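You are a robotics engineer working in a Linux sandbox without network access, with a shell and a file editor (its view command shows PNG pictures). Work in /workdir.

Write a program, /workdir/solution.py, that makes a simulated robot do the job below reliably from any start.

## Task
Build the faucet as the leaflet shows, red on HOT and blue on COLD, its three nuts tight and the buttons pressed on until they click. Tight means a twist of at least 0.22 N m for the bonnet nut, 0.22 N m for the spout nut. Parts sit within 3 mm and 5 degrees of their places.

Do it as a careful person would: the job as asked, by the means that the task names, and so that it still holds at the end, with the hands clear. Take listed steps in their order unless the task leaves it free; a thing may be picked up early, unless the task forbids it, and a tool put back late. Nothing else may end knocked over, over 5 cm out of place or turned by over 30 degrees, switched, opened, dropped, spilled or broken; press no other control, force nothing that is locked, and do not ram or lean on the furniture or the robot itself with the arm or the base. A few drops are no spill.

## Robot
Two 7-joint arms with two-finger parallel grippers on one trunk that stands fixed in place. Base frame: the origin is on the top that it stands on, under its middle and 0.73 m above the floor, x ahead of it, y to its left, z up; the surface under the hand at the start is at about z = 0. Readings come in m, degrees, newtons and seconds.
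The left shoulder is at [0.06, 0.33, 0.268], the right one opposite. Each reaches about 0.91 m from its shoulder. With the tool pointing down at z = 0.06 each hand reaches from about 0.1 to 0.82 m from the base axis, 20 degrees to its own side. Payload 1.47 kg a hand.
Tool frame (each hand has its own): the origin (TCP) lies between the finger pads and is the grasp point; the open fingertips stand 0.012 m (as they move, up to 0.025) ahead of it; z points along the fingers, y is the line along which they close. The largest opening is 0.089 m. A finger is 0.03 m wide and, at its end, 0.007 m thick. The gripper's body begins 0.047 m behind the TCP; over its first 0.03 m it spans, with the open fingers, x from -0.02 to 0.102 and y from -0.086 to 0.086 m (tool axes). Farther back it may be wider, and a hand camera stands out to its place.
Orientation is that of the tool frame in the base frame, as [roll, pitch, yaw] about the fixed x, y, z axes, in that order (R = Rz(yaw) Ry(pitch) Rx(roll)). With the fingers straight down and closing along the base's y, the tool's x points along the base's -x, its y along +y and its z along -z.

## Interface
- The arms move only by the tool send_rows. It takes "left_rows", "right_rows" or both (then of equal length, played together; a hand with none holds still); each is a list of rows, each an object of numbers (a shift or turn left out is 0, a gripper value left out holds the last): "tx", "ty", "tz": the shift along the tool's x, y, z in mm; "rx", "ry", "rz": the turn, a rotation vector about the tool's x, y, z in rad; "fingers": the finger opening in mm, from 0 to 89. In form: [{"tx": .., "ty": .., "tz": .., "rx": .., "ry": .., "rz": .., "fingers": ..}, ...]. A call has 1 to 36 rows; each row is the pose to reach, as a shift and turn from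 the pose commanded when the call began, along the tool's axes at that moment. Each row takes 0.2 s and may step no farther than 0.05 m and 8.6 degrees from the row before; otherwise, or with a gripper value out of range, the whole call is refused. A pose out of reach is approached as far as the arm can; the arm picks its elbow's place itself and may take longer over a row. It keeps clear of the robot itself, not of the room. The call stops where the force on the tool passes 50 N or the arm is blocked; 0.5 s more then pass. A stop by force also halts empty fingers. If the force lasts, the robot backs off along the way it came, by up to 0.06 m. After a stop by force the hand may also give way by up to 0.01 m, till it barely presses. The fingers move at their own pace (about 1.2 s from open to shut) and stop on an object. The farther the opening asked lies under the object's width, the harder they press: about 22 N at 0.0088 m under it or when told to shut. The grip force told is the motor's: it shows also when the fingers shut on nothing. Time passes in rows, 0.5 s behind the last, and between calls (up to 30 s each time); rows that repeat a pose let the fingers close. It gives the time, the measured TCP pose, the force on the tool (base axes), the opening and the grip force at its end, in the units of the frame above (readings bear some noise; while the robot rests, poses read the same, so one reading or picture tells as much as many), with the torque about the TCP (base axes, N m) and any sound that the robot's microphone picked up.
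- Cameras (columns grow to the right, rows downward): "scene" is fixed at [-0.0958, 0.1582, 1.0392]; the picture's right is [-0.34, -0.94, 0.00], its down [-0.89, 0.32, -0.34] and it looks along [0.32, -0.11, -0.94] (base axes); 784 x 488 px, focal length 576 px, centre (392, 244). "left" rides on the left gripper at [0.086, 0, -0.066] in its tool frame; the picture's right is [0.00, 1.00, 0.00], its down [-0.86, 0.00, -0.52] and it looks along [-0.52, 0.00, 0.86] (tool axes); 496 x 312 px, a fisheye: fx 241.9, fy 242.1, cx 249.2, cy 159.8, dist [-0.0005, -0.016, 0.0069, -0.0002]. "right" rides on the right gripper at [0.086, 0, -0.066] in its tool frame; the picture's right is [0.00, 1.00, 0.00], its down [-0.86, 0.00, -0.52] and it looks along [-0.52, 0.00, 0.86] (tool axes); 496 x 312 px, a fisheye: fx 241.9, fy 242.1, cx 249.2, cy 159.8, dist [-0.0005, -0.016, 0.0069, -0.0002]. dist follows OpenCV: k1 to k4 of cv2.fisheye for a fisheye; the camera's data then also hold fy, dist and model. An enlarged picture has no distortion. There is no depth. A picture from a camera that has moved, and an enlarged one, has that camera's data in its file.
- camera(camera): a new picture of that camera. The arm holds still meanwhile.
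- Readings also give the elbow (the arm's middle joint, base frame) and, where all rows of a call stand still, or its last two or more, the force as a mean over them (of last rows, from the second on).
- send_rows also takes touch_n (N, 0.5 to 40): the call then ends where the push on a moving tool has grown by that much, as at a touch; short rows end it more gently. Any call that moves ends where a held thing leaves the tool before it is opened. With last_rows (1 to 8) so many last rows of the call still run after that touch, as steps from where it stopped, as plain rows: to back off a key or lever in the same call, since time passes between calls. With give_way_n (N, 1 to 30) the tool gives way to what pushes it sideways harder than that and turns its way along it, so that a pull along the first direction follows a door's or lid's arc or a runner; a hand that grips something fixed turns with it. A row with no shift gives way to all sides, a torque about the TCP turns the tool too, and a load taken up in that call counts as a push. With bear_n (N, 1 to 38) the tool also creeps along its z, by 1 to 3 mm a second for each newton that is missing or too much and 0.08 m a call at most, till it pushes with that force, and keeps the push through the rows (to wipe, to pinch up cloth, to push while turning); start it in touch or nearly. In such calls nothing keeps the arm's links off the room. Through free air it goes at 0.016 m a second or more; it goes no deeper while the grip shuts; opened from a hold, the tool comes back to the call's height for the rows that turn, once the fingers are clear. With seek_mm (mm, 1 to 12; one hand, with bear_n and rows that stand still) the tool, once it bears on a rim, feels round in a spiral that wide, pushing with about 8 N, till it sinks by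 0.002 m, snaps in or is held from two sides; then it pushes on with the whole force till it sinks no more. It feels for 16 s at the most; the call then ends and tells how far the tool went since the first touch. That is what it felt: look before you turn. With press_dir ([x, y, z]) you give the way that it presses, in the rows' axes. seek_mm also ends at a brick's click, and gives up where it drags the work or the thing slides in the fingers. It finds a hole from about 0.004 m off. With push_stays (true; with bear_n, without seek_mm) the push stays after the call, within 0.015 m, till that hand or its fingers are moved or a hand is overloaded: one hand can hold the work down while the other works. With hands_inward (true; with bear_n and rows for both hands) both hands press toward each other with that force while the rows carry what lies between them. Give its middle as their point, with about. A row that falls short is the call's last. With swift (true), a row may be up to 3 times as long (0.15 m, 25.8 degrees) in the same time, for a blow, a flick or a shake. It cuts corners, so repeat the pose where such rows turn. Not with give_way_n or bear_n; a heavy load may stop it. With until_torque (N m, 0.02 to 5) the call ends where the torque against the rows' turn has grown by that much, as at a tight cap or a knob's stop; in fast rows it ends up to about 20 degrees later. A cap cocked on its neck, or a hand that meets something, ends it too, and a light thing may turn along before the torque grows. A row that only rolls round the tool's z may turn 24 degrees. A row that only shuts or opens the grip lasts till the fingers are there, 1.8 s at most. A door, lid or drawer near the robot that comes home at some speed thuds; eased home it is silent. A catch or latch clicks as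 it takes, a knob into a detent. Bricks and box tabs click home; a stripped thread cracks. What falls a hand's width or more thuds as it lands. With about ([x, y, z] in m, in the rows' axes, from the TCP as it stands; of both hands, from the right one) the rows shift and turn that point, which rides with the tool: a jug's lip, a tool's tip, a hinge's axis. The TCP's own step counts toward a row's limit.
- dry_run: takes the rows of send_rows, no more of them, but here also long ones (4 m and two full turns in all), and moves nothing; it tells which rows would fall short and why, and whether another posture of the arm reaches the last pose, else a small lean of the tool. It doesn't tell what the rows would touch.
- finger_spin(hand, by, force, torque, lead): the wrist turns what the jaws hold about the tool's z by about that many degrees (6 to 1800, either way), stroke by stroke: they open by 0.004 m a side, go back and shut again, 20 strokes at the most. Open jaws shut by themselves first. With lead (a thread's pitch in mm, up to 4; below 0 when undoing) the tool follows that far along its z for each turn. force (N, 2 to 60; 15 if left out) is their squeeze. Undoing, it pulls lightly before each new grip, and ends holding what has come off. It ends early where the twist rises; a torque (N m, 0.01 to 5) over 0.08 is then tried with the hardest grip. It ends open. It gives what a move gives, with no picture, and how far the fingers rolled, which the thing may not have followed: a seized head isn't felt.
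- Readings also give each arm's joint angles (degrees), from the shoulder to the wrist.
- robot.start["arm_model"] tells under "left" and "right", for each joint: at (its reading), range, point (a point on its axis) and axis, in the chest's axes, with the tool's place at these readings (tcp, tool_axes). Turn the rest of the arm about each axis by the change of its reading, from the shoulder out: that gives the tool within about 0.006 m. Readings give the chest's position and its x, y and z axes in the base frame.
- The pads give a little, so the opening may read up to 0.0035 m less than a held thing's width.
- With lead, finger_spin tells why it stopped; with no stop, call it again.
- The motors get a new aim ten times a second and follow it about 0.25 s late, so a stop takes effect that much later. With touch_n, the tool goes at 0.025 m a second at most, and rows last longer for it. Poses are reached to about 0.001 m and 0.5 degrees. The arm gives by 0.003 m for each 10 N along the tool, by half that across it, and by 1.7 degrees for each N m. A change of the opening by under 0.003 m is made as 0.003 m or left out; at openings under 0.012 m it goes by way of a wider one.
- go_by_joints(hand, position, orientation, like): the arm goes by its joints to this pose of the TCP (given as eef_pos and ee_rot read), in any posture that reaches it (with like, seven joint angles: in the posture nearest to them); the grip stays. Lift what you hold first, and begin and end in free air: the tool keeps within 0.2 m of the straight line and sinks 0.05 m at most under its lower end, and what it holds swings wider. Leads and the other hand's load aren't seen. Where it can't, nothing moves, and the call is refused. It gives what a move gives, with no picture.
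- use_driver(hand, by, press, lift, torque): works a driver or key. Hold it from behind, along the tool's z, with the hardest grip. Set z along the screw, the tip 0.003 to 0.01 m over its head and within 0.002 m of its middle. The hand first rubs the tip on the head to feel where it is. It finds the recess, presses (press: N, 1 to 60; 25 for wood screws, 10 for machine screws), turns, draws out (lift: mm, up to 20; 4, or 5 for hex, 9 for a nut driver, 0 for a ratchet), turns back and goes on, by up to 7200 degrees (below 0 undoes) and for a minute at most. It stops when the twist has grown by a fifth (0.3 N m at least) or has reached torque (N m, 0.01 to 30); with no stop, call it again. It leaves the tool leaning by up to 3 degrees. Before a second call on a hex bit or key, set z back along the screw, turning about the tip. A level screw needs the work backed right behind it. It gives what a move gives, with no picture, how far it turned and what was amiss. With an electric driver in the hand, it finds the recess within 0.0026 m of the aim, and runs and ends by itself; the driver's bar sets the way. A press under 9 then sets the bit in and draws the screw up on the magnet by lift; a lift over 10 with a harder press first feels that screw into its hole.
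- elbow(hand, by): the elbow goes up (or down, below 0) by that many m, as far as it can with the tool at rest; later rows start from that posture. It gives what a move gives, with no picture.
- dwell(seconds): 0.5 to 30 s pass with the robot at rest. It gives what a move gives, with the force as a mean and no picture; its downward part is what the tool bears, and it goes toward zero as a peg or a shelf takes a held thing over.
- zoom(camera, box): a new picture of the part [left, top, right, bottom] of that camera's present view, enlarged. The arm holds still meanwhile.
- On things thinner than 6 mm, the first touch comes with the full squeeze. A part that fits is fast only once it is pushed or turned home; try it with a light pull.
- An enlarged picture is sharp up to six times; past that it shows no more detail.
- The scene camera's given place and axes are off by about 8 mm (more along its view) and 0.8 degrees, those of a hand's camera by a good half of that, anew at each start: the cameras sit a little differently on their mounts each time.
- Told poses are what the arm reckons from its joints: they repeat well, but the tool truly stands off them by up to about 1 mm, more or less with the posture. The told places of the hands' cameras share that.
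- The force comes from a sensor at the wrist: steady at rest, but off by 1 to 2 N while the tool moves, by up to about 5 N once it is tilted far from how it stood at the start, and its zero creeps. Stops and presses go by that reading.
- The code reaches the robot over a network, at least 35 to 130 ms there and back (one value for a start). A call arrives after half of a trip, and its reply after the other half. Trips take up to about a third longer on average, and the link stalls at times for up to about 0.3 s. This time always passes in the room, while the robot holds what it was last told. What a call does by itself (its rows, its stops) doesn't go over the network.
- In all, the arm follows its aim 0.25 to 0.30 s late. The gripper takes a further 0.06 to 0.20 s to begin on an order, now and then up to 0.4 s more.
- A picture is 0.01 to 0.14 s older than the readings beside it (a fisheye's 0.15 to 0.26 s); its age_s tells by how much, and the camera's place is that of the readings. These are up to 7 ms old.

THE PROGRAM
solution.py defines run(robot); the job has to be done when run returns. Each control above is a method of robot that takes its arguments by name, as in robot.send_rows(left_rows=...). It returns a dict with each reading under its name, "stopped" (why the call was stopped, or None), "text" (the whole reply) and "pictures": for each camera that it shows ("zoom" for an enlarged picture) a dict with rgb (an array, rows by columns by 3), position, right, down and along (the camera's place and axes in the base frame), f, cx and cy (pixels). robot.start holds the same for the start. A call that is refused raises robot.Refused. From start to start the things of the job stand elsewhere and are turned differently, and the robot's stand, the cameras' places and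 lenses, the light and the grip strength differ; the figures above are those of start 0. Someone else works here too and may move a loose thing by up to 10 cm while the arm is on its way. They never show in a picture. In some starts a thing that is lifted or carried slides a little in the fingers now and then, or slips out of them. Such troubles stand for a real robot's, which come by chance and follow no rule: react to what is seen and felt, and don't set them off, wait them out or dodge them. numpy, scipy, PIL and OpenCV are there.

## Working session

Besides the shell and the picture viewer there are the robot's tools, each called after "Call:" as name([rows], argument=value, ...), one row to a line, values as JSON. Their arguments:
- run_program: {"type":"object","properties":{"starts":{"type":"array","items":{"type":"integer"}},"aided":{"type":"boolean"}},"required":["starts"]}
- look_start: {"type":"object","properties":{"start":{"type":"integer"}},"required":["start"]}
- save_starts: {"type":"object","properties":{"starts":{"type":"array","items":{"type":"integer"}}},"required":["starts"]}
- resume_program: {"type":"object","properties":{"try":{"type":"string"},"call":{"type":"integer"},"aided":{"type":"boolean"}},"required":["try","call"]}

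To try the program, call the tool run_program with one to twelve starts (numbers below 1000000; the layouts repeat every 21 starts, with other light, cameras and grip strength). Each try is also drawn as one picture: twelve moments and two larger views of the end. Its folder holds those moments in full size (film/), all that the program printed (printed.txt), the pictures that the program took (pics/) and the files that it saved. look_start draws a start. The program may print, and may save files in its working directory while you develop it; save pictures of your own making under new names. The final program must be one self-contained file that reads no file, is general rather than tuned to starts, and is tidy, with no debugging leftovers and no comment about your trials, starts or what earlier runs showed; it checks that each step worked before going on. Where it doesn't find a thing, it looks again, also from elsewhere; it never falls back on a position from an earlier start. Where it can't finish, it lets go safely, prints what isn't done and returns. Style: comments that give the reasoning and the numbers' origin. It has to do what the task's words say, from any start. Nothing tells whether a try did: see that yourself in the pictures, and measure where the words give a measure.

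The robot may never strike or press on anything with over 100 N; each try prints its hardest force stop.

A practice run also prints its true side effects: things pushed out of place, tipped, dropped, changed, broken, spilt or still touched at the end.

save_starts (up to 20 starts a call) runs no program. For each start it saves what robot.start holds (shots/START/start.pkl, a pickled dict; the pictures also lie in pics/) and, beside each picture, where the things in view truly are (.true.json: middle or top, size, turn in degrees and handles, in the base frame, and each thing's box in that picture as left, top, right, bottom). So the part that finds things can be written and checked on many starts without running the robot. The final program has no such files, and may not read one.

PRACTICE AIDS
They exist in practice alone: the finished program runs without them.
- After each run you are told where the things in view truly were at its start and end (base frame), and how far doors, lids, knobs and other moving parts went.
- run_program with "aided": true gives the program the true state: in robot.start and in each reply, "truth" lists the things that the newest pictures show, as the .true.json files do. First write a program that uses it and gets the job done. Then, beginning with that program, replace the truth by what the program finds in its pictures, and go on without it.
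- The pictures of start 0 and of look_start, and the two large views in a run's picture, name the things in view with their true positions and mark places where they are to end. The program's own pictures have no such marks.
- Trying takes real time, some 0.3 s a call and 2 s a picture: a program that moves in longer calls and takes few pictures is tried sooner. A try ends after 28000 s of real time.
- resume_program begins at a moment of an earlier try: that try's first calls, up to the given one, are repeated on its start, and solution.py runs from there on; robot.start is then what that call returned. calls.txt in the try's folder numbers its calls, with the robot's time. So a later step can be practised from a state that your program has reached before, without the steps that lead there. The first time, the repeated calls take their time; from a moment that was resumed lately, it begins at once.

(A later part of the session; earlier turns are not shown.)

```bash
cd /workdir; grep -v "found\|post \|=====" runs/027_start3/log.txt | cut -c1-210
```

```text
[59 71s] mount right [-2.5  3.3 -7.  -3.7 -1.5  0.5] 1=[359.7  52.9 109.2] 0=[359.6 -49.1 125. ] -1=[ 359.5 -150.7  109.2] 9 0.18
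[84 103s] mount left [  1.6   7.1 -10.6   6.6  -2.1 -10.8] 1=[360.2  51.7 109.2] 0=[360.5 -50.1 125. ] -1=[ 360.6 -152.2  109.2] 9 0.23
[85 103s] plan plate left ([219.4 -74.3  24.4] 249.49 0 0.00) 0
[88 136s] look plate 0.70 paint 0.28 [221.2 -76.   -0.2] off [ 1.7 -1.7 -0.2] yaw 69.61 69.49
[91 141s] gripped plate 54.10 26.10 [0.1 0.7 1.3] [ 0.1  0.5 -0.4]
[92 141s] in hand plate 0.62 shift [-1.   0.1  0.1] tilt 0.02 gap 54.10 TRUE shift [-0.9  0.6 -0.4] tilt 0
[96 146s] in hand plate 0.55 shift [-1.  -0.   0.2] tilt 0.15 gap 54.10 TRUE shift [-1.2  1.  -0.2] tilt 0
[99 158s] lowered plate [ 0.6 -0.4 63.1] force [ 0.2  0.7 -0.2]
[102 161s] after plate 0.47 [ 0.6  0.3 -2.3] yaw 90.20 paint 0.17 (([361. -50.  70.] 63.00 -90.00 0))
[103 161s] plan diverter left ([205.  219.5  52.9] 330.00 -8 0.00) 0
[106 165s] look diverter 0.73 paint 0.64 [205.9 220.9   5. ] off [ 0.5  1.6 -0. ] yaw 0.00 0.00
[109 170s] gripped diverter 12.50 25.60 [-0.1  0.8 -0.1] [ 1.1 -0.4 -0.4]
[110 170s] in hand diverter 0.41 shift [-11.5   0.5  -2.1] tilt 2.81 gap 12.50 TRUE shift [-0.7  0.5 -0.3] tilt 0
[114 176s] in hand diverter 0.69 shift [-4.3  0.  -4.7] tilt 1.28 gap 12.50 TRUE shift [0.2 0.7 0.6] tilt 1
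[116 182s] lowered diverter [  0.7   0.  103.5] force [-0.5  2.1  3.6]
[119 185s] after diverter 0.54 [ 0.1 -0.4  0.7] yaw -60.03 paint 0.64 (([360. -50. 116.] 99.00 -168.00 0))
[122 192s] plan hot seal right ([ 105.9 -132.8   33. ] 75.00 -8 0.00) 0
[125 198s] look hot seal 0.83 paint 0.94 [ 107.  -132.4    0.2] off [ 0.9 -0.1  0.2] yaw 0.00 0.00
[128 202s] gripped hot seal 16.30 25.50 [ 0.5 -0.2 -0.3] [ 0.1 -0.5 -0.4]
[129 202s] in hand hot seal 0.37 shift [-0.5  1.3  0.1] tilt 0.24 gap 16.30 TRUE shift [-1.2  1.1  0.1] tilt 0
[133 209s] in hand hot seal 0.37 shift [-1.3  1.4  1.1] tilt 1.70 gap 16.00 TRUE shift [-0.7  0.3 -0.6] tilt 0
[135 213s] lowered hot seal [  0.1  -0.4 102.5] force [ 0.2 -0.8  1.9]
[138 216s] after hot seal 0.31 [-0.1 -0.  28. ] yaw 15.11 paint 0.16 (([360.  52.  80.] 73.00 -86.00 0) ([ 194. -295.    7.] 0.00 -91.00 0))
[139 216s] plan cold seal right ([ 194.9 -291.2   35.1] 45.00 -24 0.00) 0
[142 220s] look cold seal 0.83 paint 0.81 [ 194.1 -293.     0. ] off [1.1 0.3 0. ] yaw 0.00 0.00
[145 225s] gripped cold seal 16.00 25.70 [0.7 0.  0. ] [ 0.3  0.3 -0.2]
[146 225s] in hand cold seal 0.39 shift [-1.3 -1.2  1.5] tilt 0.49 gap 16.00 TRUE shift [-0.6  0.8  0.3] tilt 1
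[150 231s] in hand cold seal 0.29 shift [0.2 1.3 0. ] tilt 0.59 gap 16.00 TRUE shift [-1.3  0.7  0.4] tilt 1
[152 234s] lowered cold seal [ -0.7   0.3 102.4] force [-0.4 -0.9  2.6]
[155 237s] after cold seal 0.26 [-0.7  0.1 21.9] yaw 45.20 paint 0.00 (([360.  52.  80.] 73.00 -86.00 0) ([ 361. -152.   80.] 73.00 -44.00 0))
[156 237s] plan ring right ([ 523.3 -341.4   25.5] 0.00 0 0.00) 0
[159 242s] look ring 0.92 paint 0.70 [ 524.4 -341.2    0.4] off [1.1 0.2 0.4] yaw 0.00 0.00
[162 248s] gripped ring 38.70 25.60 [ 0.1  0.2 -0.4] [-0.4 -0.1 -0. ]
[163 248s] in hand ring 0.80 shift [-0.4 -0.  -0.3] tilt 0.51 gap 38.70 TRUE shift [ 0.   0.4 -0.3] tilt 0
[167 255s] in hand ring 0.67 shift [-0.5  0.3 -0.2] tilt 0.64 gap 38.70 TRUE shift [-1.1  0.6 -0.9] tilt 0
[170 266s] lowered ring [ 0.   0.3 76.5] force [ 0.1 -0.5  1. ]
[173 269s] after ring 0.57 [-0.4 -0.2  0. ] yaw 90.10 paint 0.56 (([360. -50.  81.] 77.00 17.00 0))
[176 276s] plan hot cartridge left ([191.6 172.3  68.8] 315.00 -8 0.00) 0
[179 281s] look hot cartridge 0.83 paint 0.56 [191.2 173.3   4.8] off [-0.7  1.4 -0.2] yaw 0.00 0.00
[182 286s] gripped hot cartridge 8.80 25.60 [ 0.2  0.4 -0.2] [-0.1 -0.5 -0.1]
[183 286s] in hand hot cartridge 0.77 shift [-0.4 -0.  -0. ] tilt 0.78 gap 8.80 TRUE shift [-0.6  0.4 -0. ] tilt 0
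[187 292s] in hand hot cartridge 0.73 shift [-0.4 -0.1 -0.1] tilt 0.86 gap 8.80 TRUE shift [-0.   0.3  0.4] tilt 0
[189 298s] lowered hot cartridge [ 0.6  0.3 87.4] force [-0.6  0.6  2.7]
[192 300s] after hot cartridge 0.73 [0.6 0.3 0.1] yaw -44.90 paint 0.57 (([360.  52. 119.] 87.00 -151.00 0))
[193 300s] plan cold cartridge left ([219.6 267.9  70.4] 345.00 -16 0.00) 0
[196 305s] look cold cartridge 0.82 paint 0.55 [220.  268.9   5. ] off [-0.5  1.2  0. ] yaw 0.00 0.00
[199 310s] gripped cold cartridge 8.80 26.50 [0.  0.5 0. ] [ 0.2 -0.  -0.5]
[200 310s] in hand cold cartridge 0.80 shift [-0.6 -0.1  0.2] tilt 0.74 gap 8.80 TRUE shift [-1.2  0.1  0.2] tilt 0
[204 318s] in hand cold cartridge 0.84 shift [-0.8 -0.   0.1] tilt 0.74 gap 8.80 TRUE shift [-0.6  0.7  0.4] tilt 0
[206 324s] lowered cold cartridge [-0.1 -0.1 87.3] force [-0.2  0.6  1.1]
[209 326s] after cold cartridge 0.75 [0.3 0.3 0.8] yaw -75.10 paint 0.52 (([ 360. -151.  119.] 87.00 178.00 0))
[210 326s] plan hot bonnet nut left ([303.8 240.6  27. ] 330.00 0 0.00) 0
[213 331s] look hot bonnet nut 0.80 paint 0.67 [305.1 240.9   0.2] off [1.3 0.2 0.2] yaw 0.00 0.00
[216 336s] gripped hot bonnet nut 38.40 25.10 [0.1 0.7 0.2] [0.1 0.1 0.5]
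[217 336s] in hand hot bonnet nut 0.68 shift [-0.3 -0.1 -0.3] tilt 0.28 gap 38.40 TRUE shift [-0.9  0.3 -0.7] tilt 0
[221 342s] in hand hot bonnet nut 0.62 shift [-0.4 -0.1 -0.2] tilt 0.05 gap 38.40 TRUE shift [-0.9  0.  -0.6] tilt 0
[223 351s] lowered hot bonnet nut [  0.6  -0.3 107.5] force [1.5 0.5 0.6]
[224 417s]    reply (fingers rolled: 1000.0 strokes: 7)
[224 417s] spin ([360.9  50.4 131.6] 169.80 -0.20 0.40) 57.60 (-0.07 -0.05 -0.02)
[225 465s]    reply (fingers rolled: 436.0 strokes: 5 stopped: the twist at the wrist rose to the torque asked for)
[225 465s] spin ([360.7  50.4 127.8] -43.40 0.50 -0.20) 57.30 (-0.09 -0.10 -0.02)
[228 468s] after hot bonnet nut 0.68 [ 0.7 -0.1  0.3] yaw -59.80 paint 0.57 (([312. 159.   9.] 0.00 -73.00 0) ([360.  52. 109.] 101.00 -149.00 0))
[229 468s] plan cold bonnet nut left ([312.8 157.7  27. ] 270.00 0 0.00) 0
[232 472s] look cold bonnet nut 0.81 paint 0.63 [313.  158.3   0. ] off [0.2 0.6 0. ] yaw 0.00 0.00
[235 477s] gripped cold bonnet nut 38.10 25.60 [-0.7  0.4  0.5] [0.6 0.2 0. ]
[236 477s] in hand cold bonnet nut 0.76 shift [ 0.3  0.1 -0.5] tilt 0.13 gap 38.10 TRUE shift [-0.7  0.6 -0.8] tilt 0
[240 484s] in hand cold bonnet nut 0.64 shift [-0.6  0.2  0.3] tilt 0.30 gap 38.10 TRUE shift [0.  0.2 0.2] tilt 1
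[242 493s] lowered cold bonnet nut [ -0.2  -0.1 106.8] force [-0.4  1.   0.2]
[243 560s]    reply (fingers rolled: 1060.0 strokes: 7)
[243 560s] spin ([ 360.3 -153.6  128.9] 110.20 0.10 -0.20) 57.30 (-0.10 -0.07 -0.01)
[244 607s]    reply (fingers rolled: 385.0 strokes: 5 stopped: the twist at the wrist rose to the torque asked for)
[244 607s] spin ([ 360.4 -154.5  127.2] -108.40 -0.90 -0.20) 57.30 (-0.08 -0.11 -0.02)
[247 610s] after cold bonnet nut 0.61 [-0.3 -0.2  0.3] yaw 0.00 paint 0.87 (([ 360. -152.  109.] 101.00 -93.00 0) ([360.  52. 109.] 101.00 -149.00 0))
[248 610s] plan spout left ([395.2 361.5  68.5] 15.24 0 0.00) 0
[251 615s] look spout 0.74 paint 0.40 [464.2 380.7  14.5] off [1.5 0.8 0. ] yaw -167.76 -164.76
[254 620s] gripped spout 17.60 25.80 [-0.2  0.1  0. ] [ 1.1 -0.2 -0.3]
[255 620s] in hand spout 0.25 shift [ 0.7 -0.5 -1.2] tilt 1.71 gap 17.60 TRUE shift [-1.2 -0.2 -0.3] tilt 0
[259 628s] in hand spout 0.27 shift [ 1.1 -1.  -1.3] tilt 2.58 gap 17.60 TRUE shift [0.4 0.3 0.3] tilt 0
[261 637s] lowered spout [ 0.4  0.4 85.2] force [-1.1  0.6  0. ]
[264 640s] after spout 0.69 [-0.6  0.6  3.1] yaw 179.81 paint 0.36 (([276. -50. 123.] 77.00 -90.00 3))
[267 647s] plan hot shroud right ([ 331.3 -263.5   42.9] 15.00 0 0.00) 0
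[270 651s] look hot shroud 0.81 paint 0.68 [ 332.3 -263.7   -0. ] off [ 1.  -0.1 -0. ] yaw 0.00 0.00
[273 658s] gripped hot shroud 47.20 25.40 [-0.3 -0.9 -0.4] [0.1 0.4 0.2]
[274 658s] in hand hot shroud 0.83 shift [-0.2  0.2  0. ] tilt 0.85 gap 47.20 TRUE shift [0.6 0.5 0.1] tilt 0
[278 664s] in hand hot shroud 0.81 shift [-0.2  0.2 -0. ] tilt 0.91 gap 47.20 TRUE shift [-0.2  0.3  0.5] tilt 0
[281 678s] lowered hot shroud [ 0.1  0.4 77.6] force [ 0.  -1.2  1.3]
[284 681s] after hot shroud 0.60 [0.1 0.6 0.4] yaw 75.20 paint 0.76 (([360.  53. 102.] 77.00 -11.00 0) ([ 327. -346.   25.] 0.00 -71.00 0))
[285 681s] plan cold shroud right ([ 325.6 -344.8   42.9] 0.00 0 0.00) 0
[288 686s] look cold shroud 0.85 paint 0.66 [ 326.7 -345.1    0.2] off [ 1.2 -0.3  0.2] yaw 0.00 0.00
[291 692s] gripped cold shroud 48.00 25.40 [ 0.1 -0.8  0.5] [0.  0.6 0.5]
[292 692s] in hand cold shroud 0.87 shift [ 0.1  0.1 -0.3] tilt 0.60 gap 48.00 TRUE shift [0.6 0.6 0.1] tilt 1
[296 698s] in hand cold shroud 0.80 shift [ 0.   0.1 -0.5] tilt 0.76 gap 48.00 TRUE shift [-0.7 -0.1 -0.2] tilt 1
[299 712s] lowered cold shroud [ 0.3 -0.1 76.8] force [ 0.1 -1.2 -0.7]
[302 715s] after cold shroud 0.58 [0.1 0.4 1. ] yaw 90.00 paint 0.78 (([360.  53. 102.] 77.00 -11.00 0) ([ 360. -152.  102.] 77.00 19.00 0))
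[303 715s] plan spout nut right ([ 517.7 -256.9   32.1] 15.00 0 0.00) 0
[306 720s] look spout nut 0.75 paint 0.80 [ 517.2 -254.5    0.6] off [-0.5  2.5  0.6] yaw 0.00 0.00
[309 725s] gripped spout nut 36.50 26.10 [-0.1 -1.  -0.4] [-0.1  0.2  0. ]
[310 725s] in hand spout nut 0.69 shift [ 0.5 -0.  -0.6] tilt 0.07 gap 36.50 
[314 732s] in hand spout nut 0.49 shift [-1.1 -0.2  0.8] tilt 0.83 gap 36.50 
[316 736s] lowered spout nut [  0.2   0.2 123.2] force [ 0.2  0.  -1.6]
[317 802s]    reply (fingers rolled: 1100.0 strokes: 7)
[317 802s] spin ([360.2 -48.5 151.1] -110.30 -0.50 -0.50) 54.40 (0.14 0.05 -0.01)
[318 840s]    reply (fingers rolled: 308.0 strokes: 4 stopped: the twist at the wrist rose to the torque asked for)
[318 840s] spin ([360.  -48.6 149.2] -47.20 -0.70 0.40) 54.70 (0.15 -0.03 -0.01)
[321 842s] after spout nut 0.63 [ 0.3 -0.4 -0.2] yaw 75.40 paint 0.96 ()
[324 848s] plan hot handle left ([429.9 236.7  26.2] 330.62 0 0.00) 0
[327 853s] look hot handle 0.68 paint 0.57 [429.9 238.   -0.2] off [ 0.   1.4 -0.2] yaw 19.17 15.62
[330 858s] gripped hot handle 44.00 25.20 [-0.4  0.3  0.6] [ 0.5  0.1 -0.1]
[331 858s] in hand hot handle 0.70 shift [-1.1 -0.2  1.1] tilt 0.14 gap 44.00 TRUE shift [-0.6  0.4 -0.2] tilt 0
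[335 864s] in hand hot handle 0.68 shift [-0.7 -0.2  0.8] tilt 0.69 gap 44.00 TRUE shift [-0.2 -0.  -0.5] tilt 0
[337 868s] lowered hot handle [  0.   -0.1 147.9] force [-0.2  0.7 -0.4]
[338 886s]    reply (the left tool went since the first touch: [0.0011, -0.0003, -0.0046])
[338 886s] sought hot handle [  1.4  -0.3 122. ] force [-2.7  3.6 14.3]
[339 888s] lowered hot handle [  1.4  -0.3 122. ] force [ 0.5 -1.2  4.8]
[342 890s] after hot handle 0.58 [-0.9  1.  -0.9] yaw -0.02 paint 0.82 (([448.  72.   8.] 0.00 -36.00 0) ([360.  53. 135.] 127.00 -90.00 0))
[343 890s] plan cold handle left ([447.4  70.3  26.2] 366.85 0 0.00) 0
[346 894s] look cold handle 0.67 paint 0.55 [448.   71.3  -0.2] off [ 0.6  1.  -0.2] yaw 53.53 51.85
[349 899s] gripped cold handle 44.00 25.10 [0.1 0.  0.4] [ 0.2  0.2 -0.3]
[350 899s] in hand cold handle 0.58 shift [-0.4 -0.3  0.9] tilt 0.45 gap 44.00 TRUE shift [ 0.3 -0.7 -0. ] tilt 0
[354 906s] in hand cold handle 0.70 shift [-0.1 -0.3  1.2] tilt 0.29 gap 44.00 TRUE shift [ 0.5 -0.1  0.8] tilt 0
[356 912s] lowered cold handle [ -0.8   0.6 127.4] force [-0.4  1.   2.9]
[359 914s] after cold handle 0.44 [ 0.1 -0.1  0.9] yaw 0.60 paint 0.84 (([ 361. -152.  135.] 127.00 -89.00 0) ([360.  53. 135.] 127.00 -90.00 0))
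[362 922s] plan hot button right ([ 463.2 -250.5   28. ] 15.00 0 0.00) 0
[365 926s] look hot button 0.89 paint 0.91 [ 464.2 -250.7    0. ] off [ 1.  -0.2  0. ] yaw 0.00 0.00
[368 932s] gripped hot button 16.80 25.40 [-0.1 -1.  -0.4] [-0.2  0.1  0.7]
[369 932s] in hand hot button 0.71 shift [-1.9  0.2  2.5] tilt 1.38 gap 16.80 TRUE shift [-0.2  0.5 -0. ] tilt 0
[373 939s] in hand hot button 0.74 shift [-2.2  0.1  2.6] tilt 2.10 gap 16.80 TRUE shift [-1.   0.   0.3] tilt 0
[375 942s] lowered hot button [ -0.   -0.1 145.1] force [-0.3 -0.5 -0.1]
[380 950s] touch 143.88 0.00 [-0.3 -0.9  0.1]
[381 953s]    reply (heard: snap)
[381 953s] pressed 142.18 [-11.  -14.3  35.5]
[382 954s] short [ 0.8  0.2 19.4] [ 32.7   5.1  19.7 116.   -2.   59.3 -36.9]
[384 955s] after hot button 0.84 [0.1 0.1 0.6] yaw 75.30 paint 0.93 (([360.  52. 149.] 144.00 -43.00 0))
[385 955s] plan cold button right ([ 402.9 -217.3   29. ] 270.00 -8 0.00) 0
[388 962s] look cold button 0.87 paint 0.93 [ 404.5 -218.     0. ] off [ 1.6 -0.2  0. ] yaw 0.00 0.00
[391 968s] gripped cold button 16.80 26.40 [-0.4 -0.8 -0.8] [-0.  -0.2 -0. ]
[392 968s] in hand cold button 0.63 shift [ 0.5 -0.4  0.3] tilt 2.01 gap 16.80 TRUE shift [ 0.9 -0.6 -0.1] tilt 0
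[394 970s] dry right hand would fall short: row 28, 29, 30 (row 28: the arm would meet the robot's body; short by 0.001 m and 78.0 degrees; another posture of the arm reaches the last pose) [  8.3  -2.    7.5 1
[394 970s] unwind right [  8.3  -2.    7.5 152.3  17.2  28.3  90.9]
[396 977s] unwound [ 41.1 -24.6  -7.7 115.5  -3.1  88.5 -55.7]
[399 980s] in hand cold button 0.72 shift [-2.2  0.3  2.9] tilt 0.63 gap 16.80 TRUE shift [-0.7  0.  -0.3] tilt 0
[401 983s] lowered cold button [  0.2  -0.2 149.1] force [ 0.5 -0.4 -0.8]
[402 986s]    reply (the right tool went since the first touch: [0.0004, 0.0, -0.001] heard: snap stopped in row 2 (right hand): it sank and bears again, or is held from two sides)
[402 986s] sought cold button [  0.5   0.  143.5] force [ 1.1  0.1 -3. ]
[403 987s] lowered cold button [  0.5   0.  143.5] force [ 1.6  0.7 -6.4]
[408 995s] touch 142.74 0.00 [-0.3 -0.8 -0.2]
[409 998s] pressed 142.14 [-16.7 -11.1  36. ]
[410 999s] short [ 0.5 -0.4 17.1] [ 39.  -22.   -7.7 142.9  -3.3  59.  -56.7]
[412 1000s] after cold button 0.86 [ 0.5 -0.2  0.3] yaw -179.83 paint 1.00 (([ 360. -151.  149.] 144.00 98.00 0))
[414 1006s] PRINT The faucet is built.
```

View /workdir/runs/027_start3/film.png

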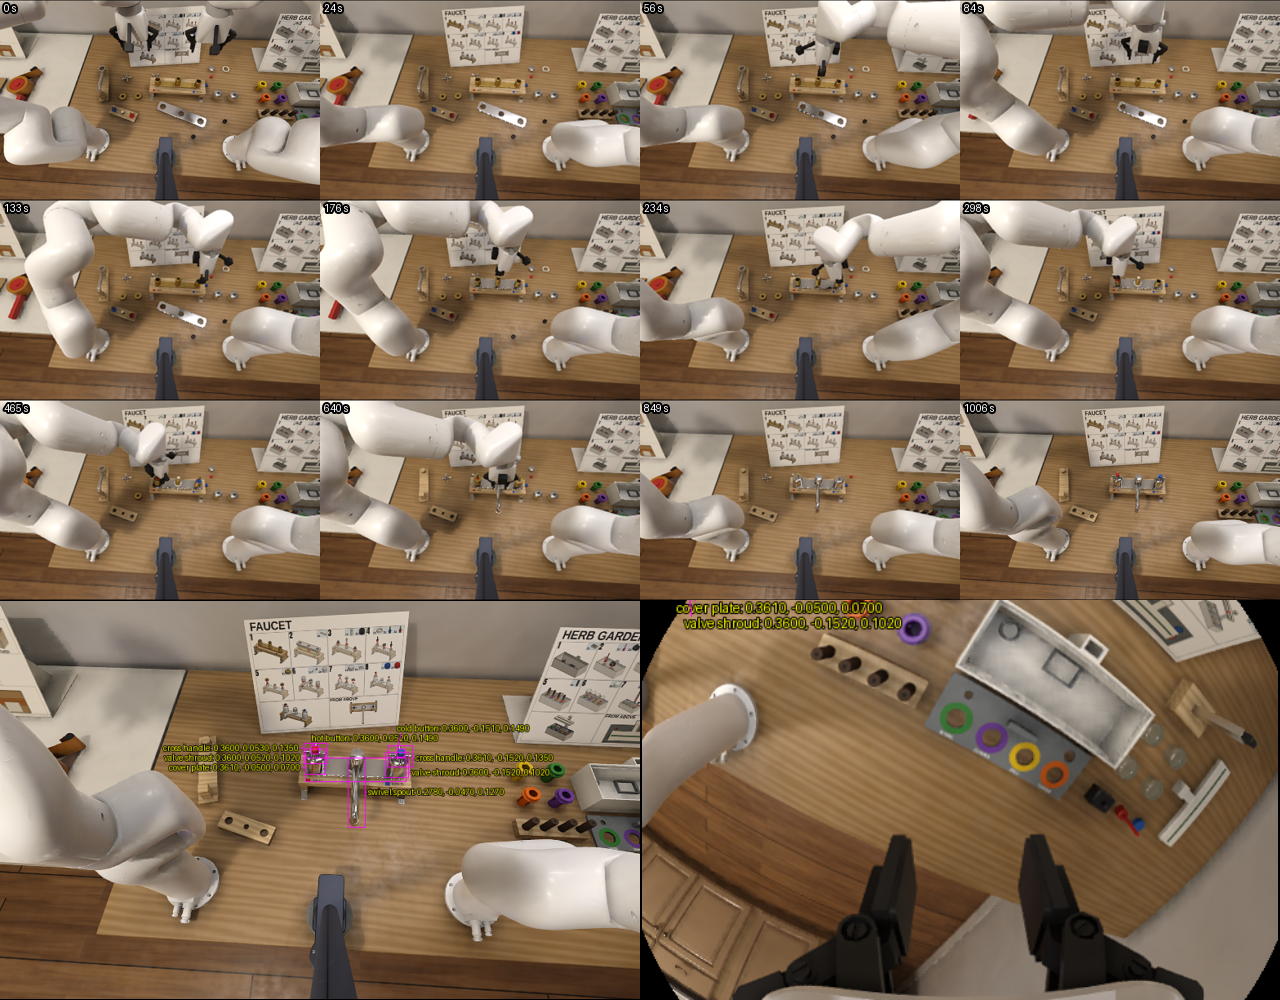

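```bash
cd /workdir && grep -n "PRINT\|DROP\|FELL\|find\|dry\|unwi\|short\|reply\|sought\|met\|mount" runs/027_start0/log.txt | cut -c1-200; grep "found bonnet\|bonnet nut" runs/027_start0/log.txt | head -8| cut -c1-200; echo;  grep "PRINT\|DROP\|FELL\|find\|dry\|unwi\|short\|reply\|sought\|met\|mount\|pressed" runs/027_start4/log.txt | cut -c1-200; echo; grep "PRINT\|DROP\|FELL\|dry\|unwi\|short\|reply\|sought\|met\|mount\|draw\|seal" runs/027_start9/log.txt | cut -c1-200; echo; cat runs/027_start[049]/log.txt | grep "TRUE" | awk '{print $1,$5,$6}' > /dev/null; for s in 0 4 9; do grep TRUE runs/027_start$s/log.txt | sed 's/in hand //; s/shift.*TRUE shift//' | cut -d' ' -f3- | paste - - | cut -c1-150; done
```

```text
1:[3 5s] dry left hand would fall short: row 26, 27 (row 26: joint 1, 7 at its end (1 is at the shoulder); short by 0.004 m and 39.0 degrees; another posture of the arm reaches the last pose) [  68.3 
2:[3 5s] unwind left [  68.3  -33.1  -27.1  114.9  -14.4   95.  -136.2]
14:[62 74s] mount right [-0.  -0.2 -3.5  1.6  2.  -3.8] 1=[360.3  50.9 109.2] 0=[360.2 -51.  125. ] -1=[ 360.2 -153.   109.2] 9 0.16
24:[87 107s] mount left [-0.8  1.5  1.2  0.6  2.   4.4] 1=[359.2  51.6 109.2] 0=[358.8 -50.1 125. ] -1=[ 358.8 -152.4  109.2] 9 0.13
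101:[228 378s] PRINT hot bonnet nut: it is not where it was seen
103:[232 380s] find hot bonnet nut (200 105) ((0.39 [172.9 139.2   0. ]))
104:[236 383s] find hot bonnet nut (335 230) ()
105:[240 386s] find hot bonnet nut (470 110) ()
106:[246 398s] find hot bonnet nut (200 105) ((0.42 [252.6 175.1  -0. ]) (0.38 [ 236.7 -487.9   -0. ]) (0.36 [175.2 142.3   0. ]))
107:[252 409s] find hot bonnet nut (470 330) ()
108:[258 419s] find hot bonnet nut (470 110) ((0.44 [ 386.8 -545.7    0. ]) (0.42 [ 401.5 -496.9    0. ]))
109:[262 422s] find hot bonnet nut (335 230) ((0.59 [ 405.2 -538.4    0. ]) (0.36 [ 390.2 -499.6    0. ]) (0.05 [ 317.8 -536.4   -0. ]))
112:[266 427s] PRINT hot bonnet nut: it is not where it was seen
114:[270 429s] find hot bonnet nut (470 330) ((0.70 [ 388.6 -525.3    0. ]) (0.37 [ 396.2 -581.5    0. ]) (0.34 [ 322.  -503.3    0. ]))
117:[274 433s] PRINT hot bonnet nut: it is not where it was seen
119:[278 436s] find hot bonnet nut (470 330) ((0.36 [ 399.3 -504.4    0. ]) (0.36 [ 397.2 -577.8    0. ]) (0.33 [ 321.2 -502.5    0. ]))
120:[282 439s] find hot bonnet nut (335 230) ((0.39 [ 389.9 -497.8    0. ]) (0.36 [ 233.1 -497.     0. ]) (0.05 [ 317.6 -536.3   -0. ]))
121:[286 442s] find hot bonnet nut (470 110) ((0.40 [ 401.7 -497.9    0. ]))
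122:[290 446s] find hot bonnet nut (200 105) ((0.42 [174.  142.4  -0. ]) (0.40 [252.8 175.1  -0. ]) (0.37 [ 236.5 -498.4    0. ]))
123:[296 457s] find hot bonnet nut (470 110) ()
124:[300 461s] find hot bonnet nut (200 105) ((0.38 [178.1 137.9   0. ]))
125:[304 464s] find hot bonnet nut (335 230) ()
126:[308 466s] find hot bonnet nut (470 330) ()
127:[308 466s] PRINT hot bonnet nut: it is nowhere to be seen
129:[314 474s] find hot bonnet nut (470 330) ((0.37 [ 397.9 -505.6    0. ]) (0.36 [ 395.9 -580.     0. ]) (0.00 [ 306.4 -524.9    0. ]))
130:[318 477s] find hot bonnet nut (335 230) ((0.38 [ 390.  -498.5    0. ]) (0.36 [ 233.5 -497.2    0. ]) (0.05 [ 317.8 -536.9   -0. ]))
131:[322 480s] find hot bonnet nut (470 110) ((0.39 [ 401.1 -504.7    0. ]))
132:[326 484s] find hot bonnet nut (200 105) ((0.37 [173.9 142.3   0. ]) (0.37 [ 236.8 -488.8   -0. ]) (0.37 [252.9 174.9  -0. ]))
133:[332 495s] find hot bonnet nut (470 110) ()
134:[336 498s] find hot bonnet nut (200 105) ((0.48 [178.9 139.6   0. ]))
135:[340 501s] find hot bonnet nut (335 230) ()
136:[344 504s] find hot bonnet nut (470 330) ()
137:[344 504s] PRINT hot bonnet nut: it is nowhere to be seen
138:[344 504s] PRINT Giving up: the hot bonnet nut could not be fitted
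139:[346 509s] PRINT Not done: hot bonnet nut, cold bonnet nut, spout, hot shroud, cold shroud, spout nut, hot handle, cold handle, hot button, cold button
[87 107s] found bonnet nut brass (0.90 0.88 0.68 0.62 0.51 0.47)
[224 372s] ===== hot bonnet nut
[225 372s] plan hot bonnet nut left ([249.6 163.9  27. ] 330.00 0 0.00) 0
[228 378s] look hot bonnet nut 0.78 paint 0.00 [250.2 163.4  -0. ] off [ 0.6 -0.5 -0. ] yaw 0.00 0.00
[228 378s] PRINT hot bonnet nut: it is not where it was seen
[228 378s] ===== hot bonnet nut
[232 380s] find hot bonnet nut (200 105) ((0.39 [172.9 139.2   0. ]))
[236 383s] find hot bonnet nut (335 230) ()

[59 71s] mount right [-0.1 -2.3  2.9  2.2  1.2  7.8] 1=[310.3 101.7 109.2] 0=[310.1  -0.3 125. ] -1=[ 310.1 -102.3  109.2] 9 0.15
[84 102s] mount left [4.6 6.6 6.9 5.4 1.8 5.6] 1=[309.6 100.6 109.2] 0=[309.6  -0.9 125. ] -1=[ 309.9 -103.   109.2] 9 0.16
[224 418s]    reply (fingers rolled: 1010.0 strokes: 7)
[225 466s]    reply (fingers rolled: 436.0 strokes: 5 stopped: the twist at the wrist rose to the torque asked for)
[246 566s]    reply (fingers rolled: 1060.0 strokes: 7)
[247 625s]    reply (fingers rolled: 467.0 strokes: 7 stopped: the twist at the wrist rose to the torque asked for)
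[265 657s]    reply (the left tool went since the first touch: [-0.0005, 0.0009, -0.0135] stopped in row 2 (left hand): it sank and bears again, or is held from two sides)
[265 657s] sought spout [-1.1  0.  83.4] force [ 0.7 -0.7 -1.1]
[322 821s]    reply (fingers rolled: 1130.0 strokes: 7)
[323 868s]    reply (fingers rolled: 364.0 strokes: 5 stopped: the twist at the wrist rose to the torque asked for)
[354 914s]    reply (stopped in row 7 (left hand): the held thing left the tool)
[354 914s] PRINT cold handle: it slipped out of the fingers
[354 914s] DROPPED cold handle [405.9 171.5  30. ] ([405.8 171.5  56.3] 64.60 -0.10 -0.10)
[356 917s] FELL cold handle (([401. 161.   8.] 0.00 -64.00 0) ([311. 101. 135.] 127.00 -90.00 0))
[360 921s] find cold handle (470 110) ((0.53 [400.  159.2  -0. ]))
[375 945s]    reply (the left tool went since the first touch: [-0.0006, 0.0007, -0.0087] stopped in row 2 (left hand): it sank and bears again, or is held from two sides)
[375 945s] sought cold handle [ -1.5   1.  138.9] force [-0.3 -0.2  0.8]
[377 953s]    reply (the left tool went since the first touch: [-0.0004, 0.0005, -0.0002] stopped in row 2 (left hand): it sank and bears again, or is held from two sides)
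[377 953s] sought cold handle [ -1.7   1.  138.7] force [-1.3  0.5  1.9]
[398 987s]    reply (the right tool went since the first touch: [0.0002, -0.0003, -0.0009] heard: snap stopped in row 2 (right hand): it sank and bears again, or is held from two sides)
[398 987s] sought hot button [  0.2  -0.6 143.8] force [ 1.5 -0.1 -1.4]
[405 999s] pressed 141.98 [ -7.5 -15.4  34.7]
[406 1000s] short [ 0.2  1.  19.2] [ 31.1   7.9  30.  113.6  -4.5  59.4 -26.9]
[423 1023s]    reply (the right tool went since the first touch: [-0.0004, -0.0002, -0.0009] heard: snap stopped in row 2 (right hand): it sank and bears again, or is held from two sides)
[423 1023s] sought cold button [ -0.3   0.  143.9] force [ 0.4  0.7 -0.1]
[430 1034s] pressed 142.17 [-11.3 -11.1  33.6]
[431 1036s] short [ 1.   0.2 16.2] [ 32.5 -24.6   9.1 144.7   4.4  59.8 -51.4]
[435 1042s] PRINT The faucet is built.

[59 73s] mount right [ -2.8  -7.2  -7.7 -10.6   2.8   5.8] 1=[310.3 101.6 109.2] 0=[310.5  -0.5 125. ] -1=[ 310.6 -102.4  109.2] 9 0.17
[84 106s] mount left [-7.7  0.1 -0.9 -1.8  2.  -3. ] 1=[309.3 101.7 109.2] 0=[309.5  -0.  125. ] -1=[ 309.4 -102.1  109.2] 9 0.14
[84 106s] found seal black (0.91 0.91 0.42 0.27 0.22 0.17)
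[84 106s] draw out left 0.02 25 -179.98 50 12.50
[90 149s] drawn [-53.7  -0.1  -0.1] [0.7 0.4 1.1]
[112 198s]    reply (the left tool went since the first touch: [-0.0013, -0.0002, -0.002] stopped in row 2 (left hand): it sank and bears again, or is held from two sides)
[112 198s] sought plate [-1.4 -0.7 67.6] force [-0.2  0.3 -1.7]
[114 206s]    reply (the left tool went since the first touch: [-0.0009, 0.0015, -0.0002] stopped in row 2 (left hand): it sank and bears again, or is held from two sides)
[114 206s] sought plate [-1.3  0.4 67.3] force [ 1.7 -0.2 -0.7]
[135 236s] ===== hot seal
[138 243s] plan hot seal right ([  73.2 -195.7   35.1] 90.00 -24 0.00) 0
[141 250s] look hot seal 0.83 paint 0.78 [  75.4 -198.1    0.3] off [2.2 0.5 0.4] yaw 0.00 0.00
[144 255s] gripped hot seal 16.00 25.80 [0.1 0.  1.1] [-0.8  0.3  0.8]
[145 255s] in hand hot seal 0.29 shift [ 0.   0.7 -0.5] tilt 0.05 gap 16.00 TRUE shift [ 0.1 -0.7  0. ] tilt 2
[149 262s] in hand hot seal 0.29 shift [-2.3  1.4  1.4] tilt 2.33 gap 16.00 TRUE shift [-0.7 -0.3  0.1] tilt 2
[151 266s] lowered hot seal [ -0.3   0.6 102. ] force [0.1 0.5 0.3]
[154 268s] after hot seal 0.49 [ 0.1  0.6 18.9] yaw -0.10 paint 0.61 (([  66. -123.    7.] 0.00 -67.00 0) ([310. 102.  99.] 91.00 -103.00 7))
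[154 268s] ===== cold seal
[155 268s] plan cold seal right ([  64.4 -123.5   33. ] 60.00 -8 0.00) 0
[158 273s] look cold seal 0.74 paint 0.72 [  66.6 -123.4    0.1] off [ 2.  -0.4  0.1] yaw 0.00 0.00
[161 278s] gripped cold seal 16.40 25.40 [ 0.1 -0.1  0.3] [-0.1 -0.  -0.5]
[162 278s] in hand cold seal 0.29 shift [ 0.1 -0.9 -0.5] tilt 0.16 gap 16.40 TRUE shift [-0.2 -1.  -0.1] tilt 0
[166 285s] in hand cold seal 0.29 shift [-1.4 -1.3  0.1] tilt 0.95 gap 16.40 TRUE shift [-0.1 -0.2 -1.4] tilt 0
[168 289s] lowered cold seal [  0.1   0.5 102. ] force [-0.1 -0.6  1.5]
[171 292s] after cold seal 0.24 [-1.4  0.3 20.3] yaw 30.10 paint 0.00 (([ 310. -101.   80.] 73.00 -23.00 0) ([310. 102.  99.] 91.00 -103.00 7))
[202 347s]    reply (stopped in row 12 (left hand): the held thing left the tool)
[202 347s] PRINT hot cartridge: it slipped out of the fingers
[202 347s] DROPPED hot cartridge [292.8 112.  130.2] ([293.1 112.7 195.4] -82.54 -16.10 -0.39)
[204 350s] FELL hot cartridge (([138. 137.  14.] -8.00 -95.00 81))
[242 398s] PRINT hot cartridge: it is nowhere to be seen
[282 452s] PRINT hot cartridge: it is nowhere to be seen
[322 505s] PRINT hot cartridge: it is nowhere to be seen
[362 558s] PRINT hot cartridge: it is nowhere to be seen
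[362 558s] PRINT Giving up: the hot cartridge could not be fitted
[364 563s] PRINT Not done: hot cartridge, cold cartridge, hot bonnet nut, cold bonnet nut, spout, hot shroud, cold shroud, spout nut, hot handle, cold handle, hot button, cold button

plate 0.65  [ 0.1 -0.4 -0.2] tilt 0	plate 0.63  [ 0.1 -0.4  0.1] tilt 0
diverter 0.30  [-0.3 -1.2  0.1] tilt 1	diverter 0.48  [-0.5 -1.1  0.4] tilt 1
hot seal 0.43  [ 0.  -0.6 -0.2] tilt 0	hot seal 0.33  [ 0.8 -0.5 -0.8] tilt 1
cold seal 0.37  [ 0.9 -1.1 -0.3] tilt 1	cold seal 0.37  [ 1.  -0.5 -0.8] tilt 1
ring 0.78  [-1.2  0.9  0.1] tilt 0	ring 0.40  [ 0.9 -0.5  1.1] tilt 3
hot cartridge 0.72  [ 0.2 -0.3 -0.2] tilt 0	hot cartridge 0.65  [-0.2 -0.6  1. ] tilt 0
cold cartridge 0.79  [ 0.3 -0.4  0. ] tilt 0	cold cartridge 0.80  [ 0.7 -0.9  0.5] tilt 0
plate 0.62  [-1.4 -0.3 -0.2] tilt 0	plate 0.60  [-2.2 -0.7 -0.5] tilt 0
diverter 0.14  [-0.6 -1.4  0.1] tilt 0	diverter 0.66  [-1.5  0.   0.5] tilt 0
hot seal 0.42  [-0.9 -0.7  0.3] tilt 1	hot seal 0.41  [-0.2 -0.1 -0.5] tilt 1
cold seal 0.18  [-0.3 -0.5 -0.3] tilt 1	cold seal 0.42  [-0.6 -0.8 -0.1] tilt 0
ring 0.78  [ 0.3  0.3 -0.2] tilt 0	ring 0.72  [ 0.3  0.  -0.8] tilt 0
hot cartridge 0.79  [-0.5 -1.4  0.2] tilt 0	hot cartridge 0.85  [-1.3 -0.2  0.2] tilt 0
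cold cartridge 0.74  [-0.5 -0.7  0.3] tilt 0	cold cartridge 0.79  [-0.9  0.1  0.3] tilt 0
hot bonnet nut 0.79  [-0.3 -0.7 -0.5] tilt 0	hot bonnet nut 0.68  [-1.2 -0.3  0.4] tilt 0
cold bonnet nut 0.77  [-0.9 -0.4 -0.5] tilt 0	cold bonnet nut 0.59  [-1.  -0.4 -0.4] tilt 0
spout 0.23  [ 0.3 -1.2 -0.1] tilt 0	spout 0.23  [ 0.4 -0.7 -0.3] tilt 0
hot shroud 0.78  [-0.6 -0.1 -0.1] tilt 0	hot shroud 0.74  [-0.1  0.1 -0.1] tilt 0
cold shroud 0.81  [-0.2  0.2  0.1] tilt 0	cold shroud 0.75  [-0.5 -0.7 -0.3] tilt 0
hot handle 0.59  [ 1.3 -0.5 -0. ] tilt 0	hot handle 0.61  [ 0.2 -1.1 -0.3] tilt 0
cold handle 0.64  [ 1.6 -0.2 -0.1] tilt 0	cold handle 0.65  [ 1.2 -0.2 -0.2] tilt 0
cold handle 0.70  [ 0.4 -0.7 -0.4] tilt 1	hot button 0.72  [-0.1 -0.   0.1] tilt 0
hot button 0.51  [ 0.3 -0.8  0.7] tilt 0	cold button 0.75  [-0.4 -0.6  0.2] tilt 0
cold button 0.68  [-0.3 -0.3  0.4] tilt 0	
plate 0.59  [-0.8 -1.1  0.2] tilt 0	plate 0.51  [-1.1 -1.1  6.7] tilt 2
diverter 0.20  [-0.1 -0.5 -0.1] tilt 1	diverter 0.58  [-1.1 -0.3 -0.3] tilt 1
hot seal 0.29  [ 0.1 -0.7  0. ] tilt 2	hot seal 0.29  [-0.7 -0.3  0.1] tilt 2
cold seal 0.29  [-0.2 -1.  -0.1] tilt 0	cold seal 0.29  [-0.1 -0.2 -1.4] tilt 0
ring 0.79  [-0.4 -0.9  0.1] tilt 0	ring 0.71  [ 0.3 -0.2 -0.2] tilt 0
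hot cartridge 0.68  [ 0.2 -0.2 -0.2] tilt 0	
```

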